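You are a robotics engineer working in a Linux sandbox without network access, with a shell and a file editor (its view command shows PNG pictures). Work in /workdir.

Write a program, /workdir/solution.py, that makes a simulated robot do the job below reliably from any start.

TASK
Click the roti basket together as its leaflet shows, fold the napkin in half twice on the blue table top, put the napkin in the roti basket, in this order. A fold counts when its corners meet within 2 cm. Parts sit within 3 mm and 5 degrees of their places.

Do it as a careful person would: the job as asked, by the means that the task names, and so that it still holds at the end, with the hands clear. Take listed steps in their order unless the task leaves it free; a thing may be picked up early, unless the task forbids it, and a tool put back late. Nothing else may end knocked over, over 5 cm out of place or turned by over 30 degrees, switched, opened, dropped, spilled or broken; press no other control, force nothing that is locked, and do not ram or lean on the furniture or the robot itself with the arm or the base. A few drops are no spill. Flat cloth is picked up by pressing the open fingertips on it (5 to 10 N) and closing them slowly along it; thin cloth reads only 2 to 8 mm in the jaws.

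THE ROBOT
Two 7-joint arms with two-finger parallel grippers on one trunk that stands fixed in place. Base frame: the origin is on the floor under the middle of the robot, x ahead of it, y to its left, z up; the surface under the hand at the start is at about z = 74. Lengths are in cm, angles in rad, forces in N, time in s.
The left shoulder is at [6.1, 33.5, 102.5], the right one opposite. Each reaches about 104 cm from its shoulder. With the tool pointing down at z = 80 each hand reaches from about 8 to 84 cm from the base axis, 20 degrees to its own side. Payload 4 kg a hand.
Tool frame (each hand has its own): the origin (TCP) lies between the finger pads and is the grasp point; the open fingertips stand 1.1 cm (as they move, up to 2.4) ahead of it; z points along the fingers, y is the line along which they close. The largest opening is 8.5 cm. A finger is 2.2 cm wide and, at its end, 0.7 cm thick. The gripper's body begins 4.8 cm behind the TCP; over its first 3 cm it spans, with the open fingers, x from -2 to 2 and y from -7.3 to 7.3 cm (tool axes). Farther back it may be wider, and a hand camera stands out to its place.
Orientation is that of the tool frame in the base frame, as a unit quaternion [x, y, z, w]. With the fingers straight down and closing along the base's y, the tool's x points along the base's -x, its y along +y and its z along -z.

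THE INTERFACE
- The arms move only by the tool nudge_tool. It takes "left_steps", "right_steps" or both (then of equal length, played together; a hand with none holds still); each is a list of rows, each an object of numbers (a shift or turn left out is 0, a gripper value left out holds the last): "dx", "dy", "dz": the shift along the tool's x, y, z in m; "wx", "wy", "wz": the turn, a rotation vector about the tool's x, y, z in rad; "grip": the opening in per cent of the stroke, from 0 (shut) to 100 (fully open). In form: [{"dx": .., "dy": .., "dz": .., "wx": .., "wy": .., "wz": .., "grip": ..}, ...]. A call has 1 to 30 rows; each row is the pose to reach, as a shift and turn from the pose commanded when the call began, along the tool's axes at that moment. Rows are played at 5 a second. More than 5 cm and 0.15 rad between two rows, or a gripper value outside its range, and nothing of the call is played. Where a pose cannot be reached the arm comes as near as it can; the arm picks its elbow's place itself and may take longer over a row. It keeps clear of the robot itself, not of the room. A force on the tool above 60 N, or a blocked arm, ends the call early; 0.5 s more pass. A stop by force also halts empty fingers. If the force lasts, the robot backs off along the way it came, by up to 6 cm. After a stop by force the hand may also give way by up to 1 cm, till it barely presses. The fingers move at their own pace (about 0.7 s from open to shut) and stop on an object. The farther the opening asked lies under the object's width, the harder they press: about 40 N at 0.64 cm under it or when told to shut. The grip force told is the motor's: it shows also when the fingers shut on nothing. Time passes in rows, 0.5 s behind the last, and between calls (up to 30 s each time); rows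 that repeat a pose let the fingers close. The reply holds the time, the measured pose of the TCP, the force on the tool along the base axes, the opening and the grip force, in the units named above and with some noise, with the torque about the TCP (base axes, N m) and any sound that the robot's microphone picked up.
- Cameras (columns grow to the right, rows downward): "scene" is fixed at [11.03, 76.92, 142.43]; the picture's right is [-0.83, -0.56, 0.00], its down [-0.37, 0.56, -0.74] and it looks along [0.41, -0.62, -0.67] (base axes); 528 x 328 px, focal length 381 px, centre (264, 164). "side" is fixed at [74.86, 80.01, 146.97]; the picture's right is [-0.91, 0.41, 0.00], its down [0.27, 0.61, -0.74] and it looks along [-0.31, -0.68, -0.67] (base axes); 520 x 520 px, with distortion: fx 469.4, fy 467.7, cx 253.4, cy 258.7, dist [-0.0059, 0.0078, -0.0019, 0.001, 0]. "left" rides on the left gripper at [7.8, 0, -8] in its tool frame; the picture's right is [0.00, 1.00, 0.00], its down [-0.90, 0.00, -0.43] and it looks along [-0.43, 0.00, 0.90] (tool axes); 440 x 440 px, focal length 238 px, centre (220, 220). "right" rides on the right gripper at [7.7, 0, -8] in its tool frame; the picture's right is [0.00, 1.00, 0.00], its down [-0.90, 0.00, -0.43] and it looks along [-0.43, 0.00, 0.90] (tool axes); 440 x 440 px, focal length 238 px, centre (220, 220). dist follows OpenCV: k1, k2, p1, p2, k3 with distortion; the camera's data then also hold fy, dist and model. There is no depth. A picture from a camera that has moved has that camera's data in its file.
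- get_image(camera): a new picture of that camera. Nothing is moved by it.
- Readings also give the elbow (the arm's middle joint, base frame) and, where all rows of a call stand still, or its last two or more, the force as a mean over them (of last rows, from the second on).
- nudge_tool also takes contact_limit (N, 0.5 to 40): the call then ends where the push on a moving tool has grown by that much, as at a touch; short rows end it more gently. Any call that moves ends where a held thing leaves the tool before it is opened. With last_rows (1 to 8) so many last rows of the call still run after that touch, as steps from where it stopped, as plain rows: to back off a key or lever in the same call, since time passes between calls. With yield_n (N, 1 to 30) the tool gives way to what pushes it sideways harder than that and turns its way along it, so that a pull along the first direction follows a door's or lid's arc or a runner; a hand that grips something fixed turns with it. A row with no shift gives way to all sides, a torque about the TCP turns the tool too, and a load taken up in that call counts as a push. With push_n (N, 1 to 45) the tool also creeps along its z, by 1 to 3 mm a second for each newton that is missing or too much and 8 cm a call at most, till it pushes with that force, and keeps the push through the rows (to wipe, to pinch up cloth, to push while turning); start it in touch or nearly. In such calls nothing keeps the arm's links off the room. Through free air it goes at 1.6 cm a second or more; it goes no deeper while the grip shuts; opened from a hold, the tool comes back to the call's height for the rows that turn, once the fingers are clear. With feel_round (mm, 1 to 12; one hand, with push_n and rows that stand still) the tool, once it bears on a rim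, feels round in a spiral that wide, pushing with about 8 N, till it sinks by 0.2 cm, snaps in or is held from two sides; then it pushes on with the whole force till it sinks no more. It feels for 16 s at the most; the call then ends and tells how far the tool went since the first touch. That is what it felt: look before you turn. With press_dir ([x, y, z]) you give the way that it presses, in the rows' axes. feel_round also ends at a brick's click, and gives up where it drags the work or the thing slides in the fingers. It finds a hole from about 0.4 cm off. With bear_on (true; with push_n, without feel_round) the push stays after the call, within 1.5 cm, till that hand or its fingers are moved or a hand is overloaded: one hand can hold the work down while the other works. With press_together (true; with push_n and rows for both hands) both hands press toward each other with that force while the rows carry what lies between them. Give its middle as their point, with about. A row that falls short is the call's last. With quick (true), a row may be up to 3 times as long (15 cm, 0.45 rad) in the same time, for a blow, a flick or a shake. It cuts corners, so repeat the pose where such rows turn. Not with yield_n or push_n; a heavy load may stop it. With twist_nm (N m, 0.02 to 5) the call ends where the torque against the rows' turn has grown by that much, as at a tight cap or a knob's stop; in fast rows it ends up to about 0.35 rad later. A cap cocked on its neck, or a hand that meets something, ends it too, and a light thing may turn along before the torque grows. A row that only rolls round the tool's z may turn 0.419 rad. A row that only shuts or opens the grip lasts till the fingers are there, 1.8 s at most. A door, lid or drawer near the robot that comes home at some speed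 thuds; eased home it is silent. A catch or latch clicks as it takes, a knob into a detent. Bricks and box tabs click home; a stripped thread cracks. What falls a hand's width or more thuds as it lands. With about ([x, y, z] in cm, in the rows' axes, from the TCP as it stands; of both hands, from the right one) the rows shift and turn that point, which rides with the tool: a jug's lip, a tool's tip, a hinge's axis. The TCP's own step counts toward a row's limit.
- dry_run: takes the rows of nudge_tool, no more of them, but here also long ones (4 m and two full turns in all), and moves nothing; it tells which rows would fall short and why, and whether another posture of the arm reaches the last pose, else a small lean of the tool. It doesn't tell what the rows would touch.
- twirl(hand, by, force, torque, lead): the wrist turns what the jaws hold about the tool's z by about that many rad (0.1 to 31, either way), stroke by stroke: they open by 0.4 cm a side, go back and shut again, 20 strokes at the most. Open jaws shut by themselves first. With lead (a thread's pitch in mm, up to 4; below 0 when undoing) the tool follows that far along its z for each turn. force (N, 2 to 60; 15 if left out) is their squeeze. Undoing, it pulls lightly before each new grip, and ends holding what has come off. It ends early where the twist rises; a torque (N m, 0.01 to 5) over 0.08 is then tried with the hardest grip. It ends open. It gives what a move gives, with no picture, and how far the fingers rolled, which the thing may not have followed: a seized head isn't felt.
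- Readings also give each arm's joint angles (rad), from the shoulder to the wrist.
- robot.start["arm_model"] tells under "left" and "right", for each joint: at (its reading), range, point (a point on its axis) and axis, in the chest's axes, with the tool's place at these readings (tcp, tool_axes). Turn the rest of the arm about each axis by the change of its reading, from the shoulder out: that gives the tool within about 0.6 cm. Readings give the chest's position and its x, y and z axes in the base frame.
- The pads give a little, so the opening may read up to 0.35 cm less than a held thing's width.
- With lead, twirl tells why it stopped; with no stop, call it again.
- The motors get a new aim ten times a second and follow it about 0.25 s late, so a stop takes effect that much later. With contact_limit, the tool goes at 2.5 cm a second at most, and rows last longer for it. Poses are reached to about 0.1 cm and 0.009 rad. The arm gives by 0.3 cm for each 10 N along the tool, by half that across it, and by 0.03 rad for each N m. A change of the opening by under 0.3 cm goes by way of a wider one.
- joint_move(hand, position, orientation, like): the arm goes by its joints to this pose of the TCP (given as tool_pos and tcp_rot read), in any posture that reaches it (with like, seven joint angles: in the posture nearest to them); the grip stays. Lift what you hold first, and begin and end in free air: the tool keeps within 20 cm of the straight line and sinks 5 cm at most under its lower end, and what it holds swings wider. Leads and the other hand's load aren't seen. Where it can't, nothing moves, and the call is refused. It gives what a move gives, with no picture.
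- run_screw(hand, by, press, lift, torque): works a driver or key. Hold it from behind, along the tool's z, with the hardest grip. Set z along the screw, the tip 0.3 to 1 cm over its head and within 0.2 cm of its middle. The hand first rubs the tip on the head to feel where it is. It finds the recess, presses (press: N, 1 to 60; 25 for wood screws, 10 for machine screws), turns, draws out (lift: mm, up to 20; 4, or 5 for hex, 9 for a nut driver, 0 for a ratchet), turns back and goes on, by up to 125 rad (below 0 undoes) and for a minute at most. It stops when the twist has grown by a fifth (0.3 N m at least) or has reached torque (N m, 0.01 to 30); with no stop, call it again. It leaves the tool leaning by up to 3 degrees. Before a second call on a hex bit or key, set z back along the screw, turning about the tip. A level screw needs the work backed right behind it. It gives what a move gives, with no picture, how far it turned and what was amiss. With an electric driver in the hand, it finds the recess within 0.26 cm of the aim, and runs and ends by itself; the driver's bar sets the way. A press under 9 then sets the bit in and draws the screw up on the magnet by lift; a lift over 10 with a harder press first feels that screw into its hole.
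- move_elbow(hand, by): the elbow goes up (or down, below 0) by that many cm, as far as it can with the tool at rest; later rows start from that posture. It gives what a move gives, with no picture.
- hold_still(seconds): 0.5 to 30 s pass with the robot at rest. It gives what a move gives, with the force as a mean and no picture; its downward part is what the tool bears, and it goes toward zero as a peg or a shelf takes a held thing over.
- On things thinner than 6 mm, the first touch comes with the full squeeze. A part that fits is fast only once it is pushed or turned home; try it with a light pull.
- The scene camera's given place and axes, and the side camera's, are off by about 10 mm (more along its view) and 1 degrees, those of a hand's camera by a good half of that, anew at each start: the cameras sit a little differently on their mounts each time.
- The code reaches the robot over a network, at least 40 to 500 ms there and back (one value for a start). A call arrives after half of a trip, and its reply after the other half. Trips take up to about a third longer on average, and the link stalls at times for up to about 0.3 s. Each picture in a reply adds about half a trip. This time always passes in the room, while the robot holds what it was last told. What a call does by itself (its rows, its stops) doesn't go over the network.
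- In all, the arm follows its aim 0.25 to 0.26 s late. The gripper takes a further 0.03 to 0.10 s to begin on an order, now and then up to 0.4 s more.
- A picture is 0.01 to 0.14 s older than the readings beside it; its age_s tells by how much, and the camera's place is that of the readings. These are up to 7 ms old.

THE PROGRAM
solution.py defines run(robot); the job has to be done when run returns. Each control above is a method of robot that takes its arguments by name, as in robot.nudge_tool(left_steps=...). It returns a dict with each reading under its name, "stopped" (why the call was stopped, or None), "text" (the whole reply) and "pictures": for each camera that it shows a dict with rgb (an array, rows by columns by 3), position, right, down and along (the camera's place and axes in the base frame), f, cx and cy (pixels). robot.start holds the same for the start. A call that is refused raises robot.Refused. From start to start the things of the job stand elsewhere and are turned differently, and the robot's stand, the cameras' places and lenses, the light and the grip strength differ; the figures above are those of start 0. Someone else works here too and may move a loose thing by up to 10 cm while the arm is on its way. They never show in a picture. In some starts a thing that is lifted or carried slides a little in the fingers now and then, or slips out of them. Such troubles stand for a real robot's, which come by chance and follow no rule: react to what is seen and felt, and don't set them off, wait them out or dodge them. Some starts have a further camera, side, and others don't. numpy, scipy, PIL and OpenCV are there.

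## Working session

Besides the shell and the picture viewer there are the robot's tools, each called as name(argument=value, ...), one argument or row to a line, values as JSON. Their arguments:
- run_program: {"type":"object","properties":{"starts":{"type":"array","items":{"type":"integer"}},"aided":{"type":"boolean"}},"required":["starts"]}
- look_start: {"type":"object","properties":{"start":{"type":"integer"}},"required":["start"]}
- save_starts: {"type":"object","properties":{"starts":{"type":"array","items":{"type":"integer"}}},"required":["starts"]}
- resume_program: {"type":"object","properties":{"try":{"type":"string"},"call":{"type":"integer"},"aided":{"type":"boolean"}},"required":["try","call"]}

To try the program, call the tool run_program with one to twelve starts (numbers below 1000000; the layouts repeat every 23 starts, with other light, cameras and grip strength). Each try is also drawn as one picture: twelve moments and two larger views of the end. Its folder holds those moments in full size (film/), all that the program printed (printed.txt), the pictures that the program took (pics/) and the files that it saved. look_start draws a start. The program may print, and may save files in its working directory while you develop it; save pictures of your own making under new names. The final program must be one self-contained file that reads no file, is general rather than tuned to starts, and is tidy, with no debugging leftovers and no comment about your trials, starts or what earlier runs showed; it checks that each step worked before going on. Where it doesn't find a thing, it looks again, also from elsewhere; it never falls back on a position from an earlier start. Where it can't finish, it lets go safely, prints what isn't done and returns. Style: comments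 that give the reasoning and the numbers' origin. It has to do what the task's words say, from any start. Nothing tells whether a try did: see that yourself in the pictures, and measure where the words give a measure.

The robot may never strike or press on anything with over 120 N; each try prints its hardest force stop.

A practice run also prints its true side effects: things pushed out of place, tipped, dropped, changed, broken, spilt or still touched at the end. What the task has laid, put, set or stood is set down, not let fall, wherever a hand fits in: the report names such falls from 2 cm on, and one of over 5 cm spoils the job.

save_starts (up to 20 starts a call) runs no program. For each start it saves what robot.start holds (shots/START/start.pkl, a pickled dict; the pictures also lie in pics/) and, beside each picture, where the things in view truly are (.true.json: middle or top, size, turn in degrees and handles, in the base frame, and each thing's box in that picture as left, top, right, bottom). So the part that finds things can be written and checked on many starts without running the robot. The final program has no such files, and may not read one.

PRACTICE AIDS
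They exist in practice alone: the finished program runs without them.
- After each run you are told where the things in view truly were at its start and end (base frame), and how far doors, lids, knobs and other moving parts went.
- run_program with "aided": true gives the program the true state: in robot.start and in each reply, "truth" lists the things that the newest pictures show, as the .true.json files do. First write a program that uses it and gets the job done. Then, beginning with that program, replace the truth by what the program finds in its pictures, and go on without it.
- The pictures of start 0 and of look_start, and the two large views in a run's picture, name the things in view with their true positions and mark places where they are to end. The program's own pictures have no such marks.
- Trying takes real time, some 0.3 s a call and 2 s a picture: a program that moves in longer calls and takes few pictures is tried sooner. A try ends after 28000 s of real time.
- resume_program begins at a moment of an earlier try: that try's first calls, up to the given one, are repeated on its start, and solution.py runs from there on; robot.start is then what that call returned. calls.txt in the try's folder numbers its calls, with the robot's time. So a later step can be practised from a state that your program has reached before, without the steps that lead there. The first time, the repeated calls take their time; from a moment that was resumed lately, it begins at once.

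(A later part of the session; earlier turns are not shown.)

```bash
cd /workdir && ls && cat p1_motion.py
```

```text
base.py
c1.py
c2.py
c3.py
c4.py
c5.py
c6.py
caltest.py
cbase.py
cl.py
crop.py
dev.py
last.sh
mm.py
mock.py
mont.py
old
p1_motion.py
pics
pin.py
runs
shots
solution.py
start0
tab.py
v
import cv2
import numpy as np
from scipy.optimize import least_squares
from scipy.spatial.transform import Rotation

HANDS = ("left", "right")
UP = np.array([0.0, 0.0, 1.0])
TABLE = 74.0            # height of the table top, from the task sheet
TIP = 2.42              # nearly shut fingertips ahead of the TCP, by touch
STROKE = 8.53           # opening at grip 100
ROW_SHIFT = 4.5         # a row may shift 5 cm and turn 0.15 rad
ROW_TURN = 0.14
REACH = 72.0            # shoulder to wrist: 73.5 stretched, less a reserve


class Trouble(Exception):
    """A step did not work."""


# ------------------------------------------------------------------ geometry

def unit(v):
    return np.asarray(v, float) / np.linalg.norm(v)


def heading(degrees):
    a = np.radians(degrees)
    return np.array([np.cos(a), np.sin(a), 0.0])


def azimuth(v):
    return np.degrees(np.arctan2(v[1], v[0]))


def wrap(degrees, period=360.0):
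    return (degrees + period / 2) % period - period / 2


def turn(axis, degrees):
    return Rotation.from_rotvec(unit(axis) * np.radians(degrees)).as_matrix()


def at_height(p, z):
    return np.array([p[0], p[1], z])


def down(side, lean=0.0, toward=None):
    """Tool axes with the fingers down and the camera on the azimuth `side`.

    The fingers then swing by `lean` degrees to the azimuth `toward`, which is
    the camera's side if left out."""
    x = heading(side)
    axes = np.column_stack([x, np.cross(-UP, x), -UP])
    way = x if toward is None else heading(toward)
    return turn(np.cross(way, UP), lean) @ axes


class Pose:
    """A place `p` and axes `R`; a @ b is b, given in a's frame."""

    def __init__(self, p, R):
        self.p, self.R = np.array(p, float), np.array(R, float)

    def __matmul__(self, other):
        return Pose(self.point(other.p), self.R @ other.R)

    def point(self, local):
        return self.p + np.asarray(local, float) @ self.R.T

    def local(self, point):
        return (np.asarray(point, float) - self.p) @ self.R

    def inverse(self):
        return Pose(-self.p @ self.R, self.R.T)

    def shifted(self, by):
        return Pose(self.p + by, self.R)

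    def backed(self, cm):
        return self.shifted(-cm * self.R[:, 2])

    @property
    def yaw(self):
        return azimuth(self.R[:, 0])


def flat(x, y, yaw, z=TABLE):
    return Pose([x, y, z], turn(UP, yaw))


def tips_at(point, axes):
    return Pose(point, axes).backed(TIP)


def between(a, b, step=ROW_SHIFT, extra_turns=0, rows=1):
    """Poses on the straight way from a to b. The tool's z swings the short
    way; the roll about it can take whole turns more or less."""
    normal = np.cross(a.R[:, 2], b.R[:, 2])
    sine = np.linalg.norm(normal)
    swing = normal / max(sine, 1e-9) * np.arctan2(sine, a.R[:, 2] @ b.R[:, 2])
    swung = Rotation.from_rotvec(swing).as_matrix() @ a.R
    roll = Rotation.from_matrix(swung.T @ b.R).as_rotvec()[2]
    roll += 2 * np.pi * extra_turns
    count = max(rows, np.linalg.norm(b.p - a.p) / step,
                np.hypot(np.linalg.norm(swing), roll) / ROW_TURN)
    count = int(np.ceil(count))
    return [Pose(a.p + (b.p - a.p) * f,
                 Rotation.from_rotvec(swing * f).as_matrix() @ a.R
                 @ Rotation.from_rotvec([0, 0, roll * f]).as_matrix())
            for f in np.arange(1, count + 1) / count]


# ---------------------------------------------------------------------- arms

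class Arms:
    """Moves the hands to poses in the base frame."""

    def __init__(self, robot):
        self.robot = robot
        self.reply = robot.start
        self.shoulder, self.roll_sign = {}, {}
        for hand in HANDS:
            model = robot.start["arm_model"][hand]
            joint = np.array(model["point"])
            self.shoulder[hand] = joint[1] + robot.start["chest position"]
            self.upper_arm = np.linalg.norm(joint[3] - joint[1])
            self.forearm = np.linalg.norm(joint[5] - joint[3])
            self.hand_length = np.linalg.norm(model["tcp"] - joint[5])
            # The right arm counts its last joint the other way round.
            self.roll_sign[hand] = np.sign(np.dot(model["axis"][6], -UP))

    def pose(self, hand):
        axes = Rotation.from_quat(self.reply[hand + "_tcp_rot"]).as_matrix()
        return Pose(self.reply[hand + "_tool_pos"], axes)

    def opening(self, hand):
        return self.reply[hand + "_opening"]

    def posture(self, hand, pose):
        """Shoulder-to-wrist distance, wrist bend and wrist roll (degrees) of
        the arm at this pose, with the elbow straight up."""
        wrist = pose.backed(self.hand_length).p
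        span = np.linalg.norm(wrist - self.shoulder[hand])
        along = (wrist - self.shoulder[hand]) / span
        a, b = self.upper_arm, self.forearm
        d = np.clip(span, a - b + 0.1, a + b - 0.1)
        foot = (a * a - b * b + d * d) / (2 * d)
        rise = unit(UP - along * along[2]) * np.sqrt(a * a - foot * foot)
        fore = unit((d - foot) * along - rise) @ pose.R
        return span, np.degrees(np.arccos(fore[2])), -azimuth(fore)

    def strain(self, hand, pose):
        """Near 0 for an easy pose, over 1 for one at the arm's limits."""
        span, bend, roll = self.posture(hand, pose)
        # The elbow folds to 24 cm, the wrist bends 117 and rolls 175 degrees;
        # past 150 the arm swings its elbow far out to spare the wrist.
        return max((span - REACH + 6) / 6, (31 - span) / 5, (bend - 102) / 12,
                   (abs(roll) - 110) / 45, 0.0)

    def unwind(self, hand, pose):
        """Goes by the joints to a pose in free air, ending elbow up."""
        span, bend, roll = self.posture(hand, pose)
        way = azimuth(pose.backed(self.hand_length).p - self.shoulder[hand])
        sign = self.roll_sign[hand]
        like = np.radians([-sign * way, 35, 0, 75, 0, bend, sign * roll])
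        self.reply = self.robot.joint_move(
            hand=hand, position=pose.p.tolist(), like=like.tolist(),
            orientation=Rotation.from_matrix(pose.R).as_quat().tolist())

    def route(self, hand, goals, step=ROW_SHIFT):
        """Poses through the goals, rolling the way that the wrist can go."""
        here = self.pose(hand)
        joint = self.reply[hand + "_joint angles"][6] * self.roll_sign[hand]
        roll = np.degrees(joint)
        roll += wrap(self.posture(hand, here)[2] - roll)
        poses = []
        for goal in goals:
            for pose in between(here, goal):
                roll += wrap(self.posture(hand, pose)[2] - roll)
            # A little overwinding is better than a whole turn on a short way.
            turns = -round(roll / 360) if abs(roll) > 190 else 0
            poses += between(here, goal, step, turns)
            here, roll = goal, roll + 360 * turns
        return poses

    def nudge(self, **arguments):
        self.reply = self.robot.nudge_tool(**arguments)
        return self.reply

    def play(self, paths, grip=None, **options):
        """Runs the hands through lists of poses of equal length. Returns
        whether they got to the end."""
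        count = len(next(iter(paths.values())))
        done = 0
        while done < count:
            # 21 rows turn less than half a turn, so no rotation vector flips.
            batch = min(21, count - done)
            starts = {hand: self.pose(hand) for hand in paths}
            lead = max(len(between(starts[h], paths[h][done])) for h in paths)
            if lead > 1:
                batch = 1
            steps = {}
            for hand, start in starts.items():
                poses = between(start, paths[hand][done], rows=lead)
                poses += paths[hand][done + 1:done + batch]
                steps[hand + "_steps"] = [self.row(start, pose, grip)
                                          for pose in poses[:21]]
            self.nudge(**steps, **options)
            if self.reply["stopped"] or "out of reach" in self.reply["text"]:
                return False
            done += batch if lead <= 21 else 0
        return True

    @staticmethod
    def row(start, pose, grip):
        step = start.inverse() @ pose
        numbers = [*step.p / 100, *Rotation.from_matrix(step.R).as_rotvec()]
        row = dict(zip(("dx", "dy", "dz", "wx", "wy", "wz"), map(float, numbers)))
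        if grip is not None:
            row["grip"] = float(min(100, 100 * grip / STROKE))
        return row

    def move(self, hand, *goals, step=ROW_SHIFT, **options):
        return self.play({hand: self.route(hand, goals, step)}, **options)

    def move_both(self, goals, step=ROW_SHIFT, **options):
        """Straight to the goals, all hands in the same time."""
        rows = max(len(between(self.pose(h), g, step)) for h, g in goals.items())
        return self.play({h: between(self.pose(h), g, step, rows=rows)
                          for h, g in goals.items()}, **options)

    def grip(self, hands, opening):
        row = {"grip": float(min(100, 100 * opening / STROKE))}
        self.nudge(**{hand + "_steps": [row] for hand in hands})
```

```bash
cd /workdir && cat dev.py cbase.py c6.py cl.py mock.py
```

```text
# ---- dev helpers
import os,sys,pickle,traceback,time
np.set_printoptions(precision=2,suppress=True,linewidth=200)
def variant():
    sys.stdout=open('log.txt','w',buffering=1)
    return int(os.getcwd().split('start')[-1])//23
def say(a,tag,*hs):
    r=a.reply
    for h in hs or HANDS:
        print(tag,h[0],r['t'],r[h+'_tool_pos'],'F',r[h+'_wrist_force'],'op',r[h+'_opening'],r[h+'_grasp_force'],'q',np.array(r[h+'_joint angles']),(r['stopped'] or '')[:60],[l[:150] for l in r['text'].split('\n') if 'reach' in l or 'heard' in l])
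def shot(a,c,name=None):
    r=a.robot.get_image(camera=c); p=r['pictures'][c]
    if r.get('truth'): a.truth=r['truth']
    if name:
        cv2.imwrite(name+'.png',p['rgb'][...,::-1])
        pickle.dump(dict(cam=c,pic=p,truth=r.get('truth'),last={k:v for k,v in a.reply.items() if k!='pictures'}),open(name+'.pkl','wb'))
    return p
def tru(a,name): return [t for t in a.truth if t['name']==name and 'centre' in t]
def nap(a,name=None,cam='side'):
    shot(a,cam,name); t=tru(a,'napkin')
    if t:
        c=np.array(t[0]['own_corners'])
        print(name,t[0]['own_corners'],t[0]['top_z'],t[0].get('lies_open'),'d',np.array([np.linalg.norm(c[i]-c[j]) for i,j in((0,3),(1,2),(0,1),(2,3),(0,2),(1,3))])); return c
def run(robot):
    k=variant()
    try: main(robot,k)
    except Exception: traceback.print_exc(file=sys.stdout)
def pinch(a,S,W,F=7,n=None,above=0.7):
    n=n or int(round(W/0.37))
    g=W/STROKE*100
    T={h:p.shifted(above*UP) for h,p in S.items()}
    if W>5:
        tip=np.interp(g,[20,35,60,100],[2.42,2.35,2.06,1.08]); T={h:p.backed(tip-2.3) for h,p in T.items()}
    ok=a.move_both(T,step=2,grip=W); a.move_both(T)
    if not ok: say(a,'short False',*S)
    a.nudge(**{h+'_steps':[{}]*7 for h in S},push_n=F)
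    rows=[{}]*2+[{'grip':min(100,x)} for x in np.linspace(g,0,n)]+[{'grip':0}]
    a.nudge(**{h+'_steps':rows for h in S},push_n=F); say(a,'pinched',*S)
def lay(a,S,d,end,prof,tag='',step=1.1,spin=0,cam='side'):
    """prof: (travel, height, tilt) knots; end: where the middle of the tips ends; spin: turn about the vertical while hanging"""
    if len(S)==2:
        h0,h1=S; u=unit(S[h1].p-S[h0].p); S={h0:S[h0].shifted(0.1*u),h1:S[h1].shifted(-0.1*u)}
    mid=np.mean([p.point([0,0,TIP]) for p in S.values()],0); to=at_height(end,mid[2])
    def at(p,s,z,t,f=1,g=1):
        Rz=turn(UP,spin*g)
        return tips_at(mid+f*(to-mid+d*(s-prof[-1][0]))+Rz@(p.point([0,0,TIP])-mid)+z*UP,turn(np.cross(UP,d),t)@Rz@p.R)
    z0=prof[0][1]
    if spin: K=[(0,z0*f,0,0,0) for f in np.linspace(0.1,1,10)]+[(0,z0,0,f,f) for f in (1-np.cos(np.linspace(0,np.pi,21)[1:]))/2]
    else: K=[(0,z0*min(1,f*1.3),0,f,0) for f in np.linspace(0,1,int(np.linalg.norm(at(S[h0],*prof[0]).p-S[h0].p)/1.5)+2)[1:]]
    ok=a.play({h:[at(p,*k) for k in K] for h,p in S.items()})
    if not ok: print('note upfail',a.reply['text'][-90:].replace('\n',' '))
    if tag: nap(a,'hang'+tag,cam)
    K=[np.array(k0)+f*(np.array(k1)-k0) for k0,k1 in zip(prof,prof[1:]) for f in np.linspace(0,1,int(max(np.hypot(k1[0]-k0[0],k1[1]-k0[1])/step,abs(k1[2]-k0[2])/6))+2)[1:]]
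    ok=a.play({h:[at(p,*k) for k in K] for h,p in S.items()})
    if not ok: print('note dnfail',a.reply['text'][-90:].replace('\n',' '))
    if tag: nap(a,'laid'+tag,cam)
def release(a,S,d,far=3,op=2.1,rise=2.5):
    E={h:a.pose(h) for h in S}
    a.play({h:[E[h]]*3 for h in S},grip=op)
    a.play({h:[E[h].shifted(d*far*f+rise*f*UP) for f in np.linspace(0.1,1,6)]+[E[h].shifted(d*far+(rise+6*f)*UP) for f in np.linspace(0.3,1,3)] for h in S})
def fold1(a,W=4.4):
    a.unwind('left',Pose([48,24,92],down(60))); a.unwind('right',Pose([48,-12,92],down(-60)))
    A,B,C,D=nap(a)
    ml,mr=(A+D)/2,(B+C)/2; u=unit(at_height(ml-mr,0)); yaw=azimuth(u)
    S={'left':tips_at(ml-3*u,down(yaw)),'right':tips_at(mr+3*u,down(yaw+180))}
    a.move_both({h:S[h].shifted(5*UP) for h in S},grip=W)
    pinch(a,S,W,n=12)
    lay(a,S,heading(180),[41,8],[(0,17,0),(21,0.6,0)]); release(a,S,heading(180))
    return nap(a,'f1')
def sweep(a,E,out,b,o=0.6,F=8,L=7):
    """E: edge points per hand (left is the far one); out: outward direction"""
    yaw=azimuth(np.cross([0,np.sign(out[1]),0]*np.abs(out[1])+[out[0]*np.sign(out[1]),0,0] if 0 else out*np.sign(out[1]),UP)); W=b+o
    S={h:tips_at(at_height(E[h],74.2)+out*(o-b)/2,down(yaw+(0 if h=='left' else 180),-L)) for h in E}
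    a.move_both({h:S[h].shifted(5*UP) for h in S},grip=W)
    T={h:S[h].shifted(0.8*UP) for h in S}; a.move_both(T,step=2); a.move_both(T)
    a.nudge(**{h+'_steps':[{}]*7 for h in S},push_n=F)
    ws=list(np.linspace(W,0,int(W/0.34)+1))+[0]*4
    a.nudge(**{h+'_steps':[{'grip':100*w/STROKE,'dy':-(out@S[h].R[:,1])*(W-w2)/200} for w,w2 in zip([W]+ws[:-1],ws)] for h in S},push_n=F)
    say(a,'pinched',*S)
    return {h:tips_at(at_height(E[h],74.0)-out*b,S[h].R) for h in S}
def path(a,S,d,K,step=1.2,**kw):
    """K: knots (travel, height, tilt), the first is where it is"""
    at=lambda p,s,z,t=0:tips_at(p.point([0,0,TIP])+d*s+z*UP,turn(np.cross(UP,d),t)@p.R)
    K=[np.r_[k,0][:3] for k in K]
    K=[k0+f*(k1-k0) for k0,k1 in zip(K,K[1:]) for f in np.linspace(0,1,int(max(np.hypot(*(k1-k0)[:2])/step,abs(k1[2]-k0[2])/6))+2)[1:]]
    if not a.play({h:[at(p,*k) for k in K] for h,p in S.items()},**kw): print('note fail',a.reply['text'][-90:].replace('\n',' '))
def main(robot,k):
    a=Arms(robot); rel=k%4; st=k//4; print('variant',k,'rel',rel,'st',st)
    c=fold1(a)
    d=unit(at_height(c[0]+c[3]-c[1]-c[2],0)); v=np.cross(d,UP); yaw=azimuth(v); e=(c[1]+c[2])/2; L=np.linalg.norm(c[0]+c[3]-c[1]-c[2])/2
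    a.move_both({h:a.pose(h).shifted(5*UP) for h in HANDS})
    a.move('left',Pose([54,22,88],down(0,-7))); a.move('right',Pose(e-12.5*v+12*UP,down(180,-7)))
    S=sweep(a,{'left':e-2.5*v,'right':e-12.6*v},-d,4.3); nap(a,'pin2','left')
    T=L-8.6; tilt=35*(rel==3); z=1.0+0.3*(rel==3)
    path(a,S,d,[(0,0.2),(2,4),(7,7.5),(T/2,8),(T-6,6,tilt/2),(T-1.5,2.5,tilt),(T,z,tilt)]); nap(a,'laid2','left')
    a.play({h:[a.pose(h)]*3 for h in S},grip=1.5)
    path(a,S,d,[[(T,z),(T+6,z),(T+7,5)],[(T,z),(T+3,3.5),(T+3,5)],[(T,z),(T+1,2.8),(T+3,2.8),(T+5.5,1),(T+7,1),(T+7,5)],[(T,z,tilt),(T+7,z,tilt),(T+7,5,0)]][rel],step=0.7)
    path(a,S,d,[(T+6,5),(T-2,9)],step=3,grip=0); c=nap(a,'f2a','left')
    for n in 'bc':
        z=(0.5,0.8,1.1)[st]
        path(a,S,d,[(T-2,9),(T-3,4)],step=2); path(a,S,d,[(T-3,4),(T-2,z+1),(T,z),(T+6,z),(T+7,5)],step=0.7)
        path(a,S,d,[(T+6,5),(T-2,9)],step=3); c=nap(a,'f2'+n,'left')
    t=tru(a,'napkin')[0]; K=np.array(t['corners']); print('K',K.tolist())
    m=c.mean(0); nose=np.sort((K-m)@d)[:2].mean()
    b=(4.5,5.5)[k//2%2]; print('note b',b)
    S=sweep(a,{'left':m+d*nose-2.5*v,'right':m+d*nose-12.6*v},-d,b); nap(a,'pin3','left')
    path(a,S,-d,[(0,0.2),(3,7),(10,7),(15,1),(16,1)]); nap(a,'laid3drag','left')
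    path(a,S,-d,[(16,1),(8,9),(2,14)]); nap(a,'hang3','left')
    path(a,S,-d,[(2,14),(4,10),(15,1),(16,1)]); nap(a,'laid3','left')
    a.play({h:[a.pose(h)]*3 for h in S},grip=2.1)
    path(a,S,-d,[(16,1),(19,3.5),(19,7),(8,10)]); nap(a,'f3','left')
import sys,re,ast,glob,numpy as np
np.set_printoptions(precision=1,suppress=True,linewidth=200,floatmode='fixed')
f=lambda x:'('+' '.join('%.1f'%v for v in x)+')'
for d in sorted(glob.glob(f'runs/{sys.argv[1]}_*'),key=lambda s:int(s.split('start')[-1])):
    out=[];ops=[];prev=None
    for l in open(d+'/log.txt'):
        if l.startswith(('variant','repinch','note')): out.append(l.strip().replace('variant',''))
        elif 'False' in l or 'Error' in l: out.append(l[:20]+l[-130:].strip())
        elif l.startswith('pinched'): ops.append(re.search(r'op (\S+)',l).group(1))
        else:
            m=re.match(r'(\w+) (\[\[.*\]\]) (\S+)',l)
            if m and m.group(1) not in('None','K'):
                c=np.array(ast.literal_eval(m.group(2))); n=m.group(1)
                err=max(np.linalg.norm(a-b) for a in c for b in c)
                if n=='f1': out.append('f1 %.1f'%max(np.linalg.norm(c[3]-c[0]),np.linalg.norm(c[2]-c[1])))
                elif n.startswith('hang'): out.append(f'{n} z{f(c[:,2]-c[:,2].min())} %.1f'%err)
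                elif n.startswith('pin'): out.append(f'{n} {f(np.linalg.norm((c-prev)[:,:2],axis=1))}')
                elif n[0]=='f': out.append(f'{n} **%.1f** x{f(c[:3,0]-c[3,0])} y{f(c[:3,1]-c[3,1])} top {m.group(3)}'%err)
                else: out.append(f'{n} %.1f'%err)
                prev=c
    print(re.sub(r' +',' ',' | '.join(out)),' '.join(ops[2:]))
"""Plays solution.py against a fake robot that only moves, and reports the worst strain."""
import pickle,sys,os,numpy as np
from scipy.spatial.transform import Rotation as Rot
src=open('solution.py').read(); G={}; exec(src,G)
class R:
    def __init__(s,n):
        s.start=pickle.load(open(f'shots/{n}/start.pkl','rb')); s.r=dict(s.start); s.r.update(stopped=None,text=''); s.a=G['Arms'](s); s.n=0; s.worst={}
    def chk(s,h,P):
        st=s.a.strain(h,P)
        if st>s.worst.get((s.n,h),(0.75,))[0]: s.worst[s.n,h]=(round(st,2),P.p,np.array(s.a.posture(h,P)))
    def put(s,h,P): s.r[h+'_tool_pos']=P.p.tolist(); s.r[h+'_tcp_rot']=Rot.from_matrix(P.R).as_quat().tolist(); q=list(s.r[h+'_joint angles']); q[6]=np.radians(s.a.posture(h,P)[2])*s.a.roll_sign[h]; s.r[h+'_joint angles']=q
    def nudge_tool(s,**k):
        s.n+=1; s.a.reply=s.r
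        for h in('left','right'):
            if h+'_steps' in k:
                P0=s.a.pose(h); assert len(k[h+'_steps'])<=30,'rows'; Q=P0
                for row in k[h+'_steps']:
                    P=P0@G['Pose']([100*row.get(x,0) for x in('dx','dy','dz')],Rot.from_rotvec([row.get(x,0) for x in('wx','wy','wz')]).as_matrix()); s.chk(h,P)
                    assert np.linalg.norm(P.p-Q.p)<5 and Rot.from_matrix(Q.R.T@P.R).magnitude()<0.15,'step'; Q=P
                s.put(h,P)
        return dict(s.r)
    def joint_move(s,hand,position,orientation,like):
        s.n+=1; P=G['Pose'](position,Rot.from_quat(orientation).as_matrix()); s.chk(hand,P); s.put(hand,P); return dict(s.r)
r=R(int(sys.argv[1])); st=eval(sys.argv[3])
def nap(a,name=None,cam=None):
    c=np.array(st.get(name,st[None]),float); a.truth=[dict(name='napkin',centre=0,corners=st.get('K'))]; return c
G['nap']=nap; G['say']=lambda *a:None; G['shot']=lambda *a:None
G['main'](r,int(sys.argv[2]))
for k,v in r.worst.items(): print(k,*v)
```

```bash
cd /workdir && python - <<'E'
s=open('c6.py').read()
s=s.replace("tilt=35*(rel==3); z=1.0+0.3*(rel==3)","tilt=0; z=1.0")
s=s.replace("[(T,z,tilt),(T+7,z,tilt),(T+7,5,0)]","[(T,z),(T+2,z+0.8),(T+4,z+0.8),(T+7,z+0.8),(T+7,5)]")
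open('c6.py','w').write(s)
E
cat p1_motion.py dev.py cbase.py c6.py > solution.py
python mock.py 5 3 "{None:[[41,10,74],[41,-20,74],[71,-20,74],[71,10,74]],'f1':[[56,23,74],[56,-7,74],[56,-7,74],[56,23,74]],'f2a':[[56,23,74],[56,23,74],[56,23,74],[56,23,74]],'f2b':[[56,23,74],[56,23,74],[56,23,74],[56,23,74]],'f2c':[[56,23,74],[56,23,74],[56,23,74],[56,23,74]],'K':[[41,8,74],[56,8,74],[56,23,74],[41,23,74]]}"; tail -5 runs/021_start5/log.txt | cut -c1-300
```

```text
variant 3 rel 3 st 0
K [[41, 8, 74], [56, 8, 74], [56, 23, 74], [41, 23, 74]]
note b 5.5
p6 [[55.7, 17.2, 74.1], [57.5, -1.7, 74.3], [58.1, -1.8, 75.0], [54.5, 16.4, 77.0]] 78.7 0.37 d [ 3.24  0.93 18.99 18.66 19.17 18.54]
u6 [[54.0, 15.7, 80.3], [57.5, -2.9, 74.8], [56.4, -0.3, 81.3], [52.9, 14.8, 83.4]] 85.1 0.34 d [ 3.41  7.09 19.71 15.64 16.21 20.21]
d6 [[56.7, 18.4, 74.1], [58.1, -3.4, 74.2], [57.9, -4.5, 75.2], [55.1, 20.2, 75.6]] 77.0 0.43 d [ 2.84  1.5  21.85 24.86 22.96 23.83]
RES 6 8 0 6 l 0.23 2.3 0.1 3.0 6.3 9.4 3.4 2.8 0.7
RES 0 8 0 6 r 0.79 1.3 0.3 1.0 0.8 7.3 7.1 1.5 1.2
```

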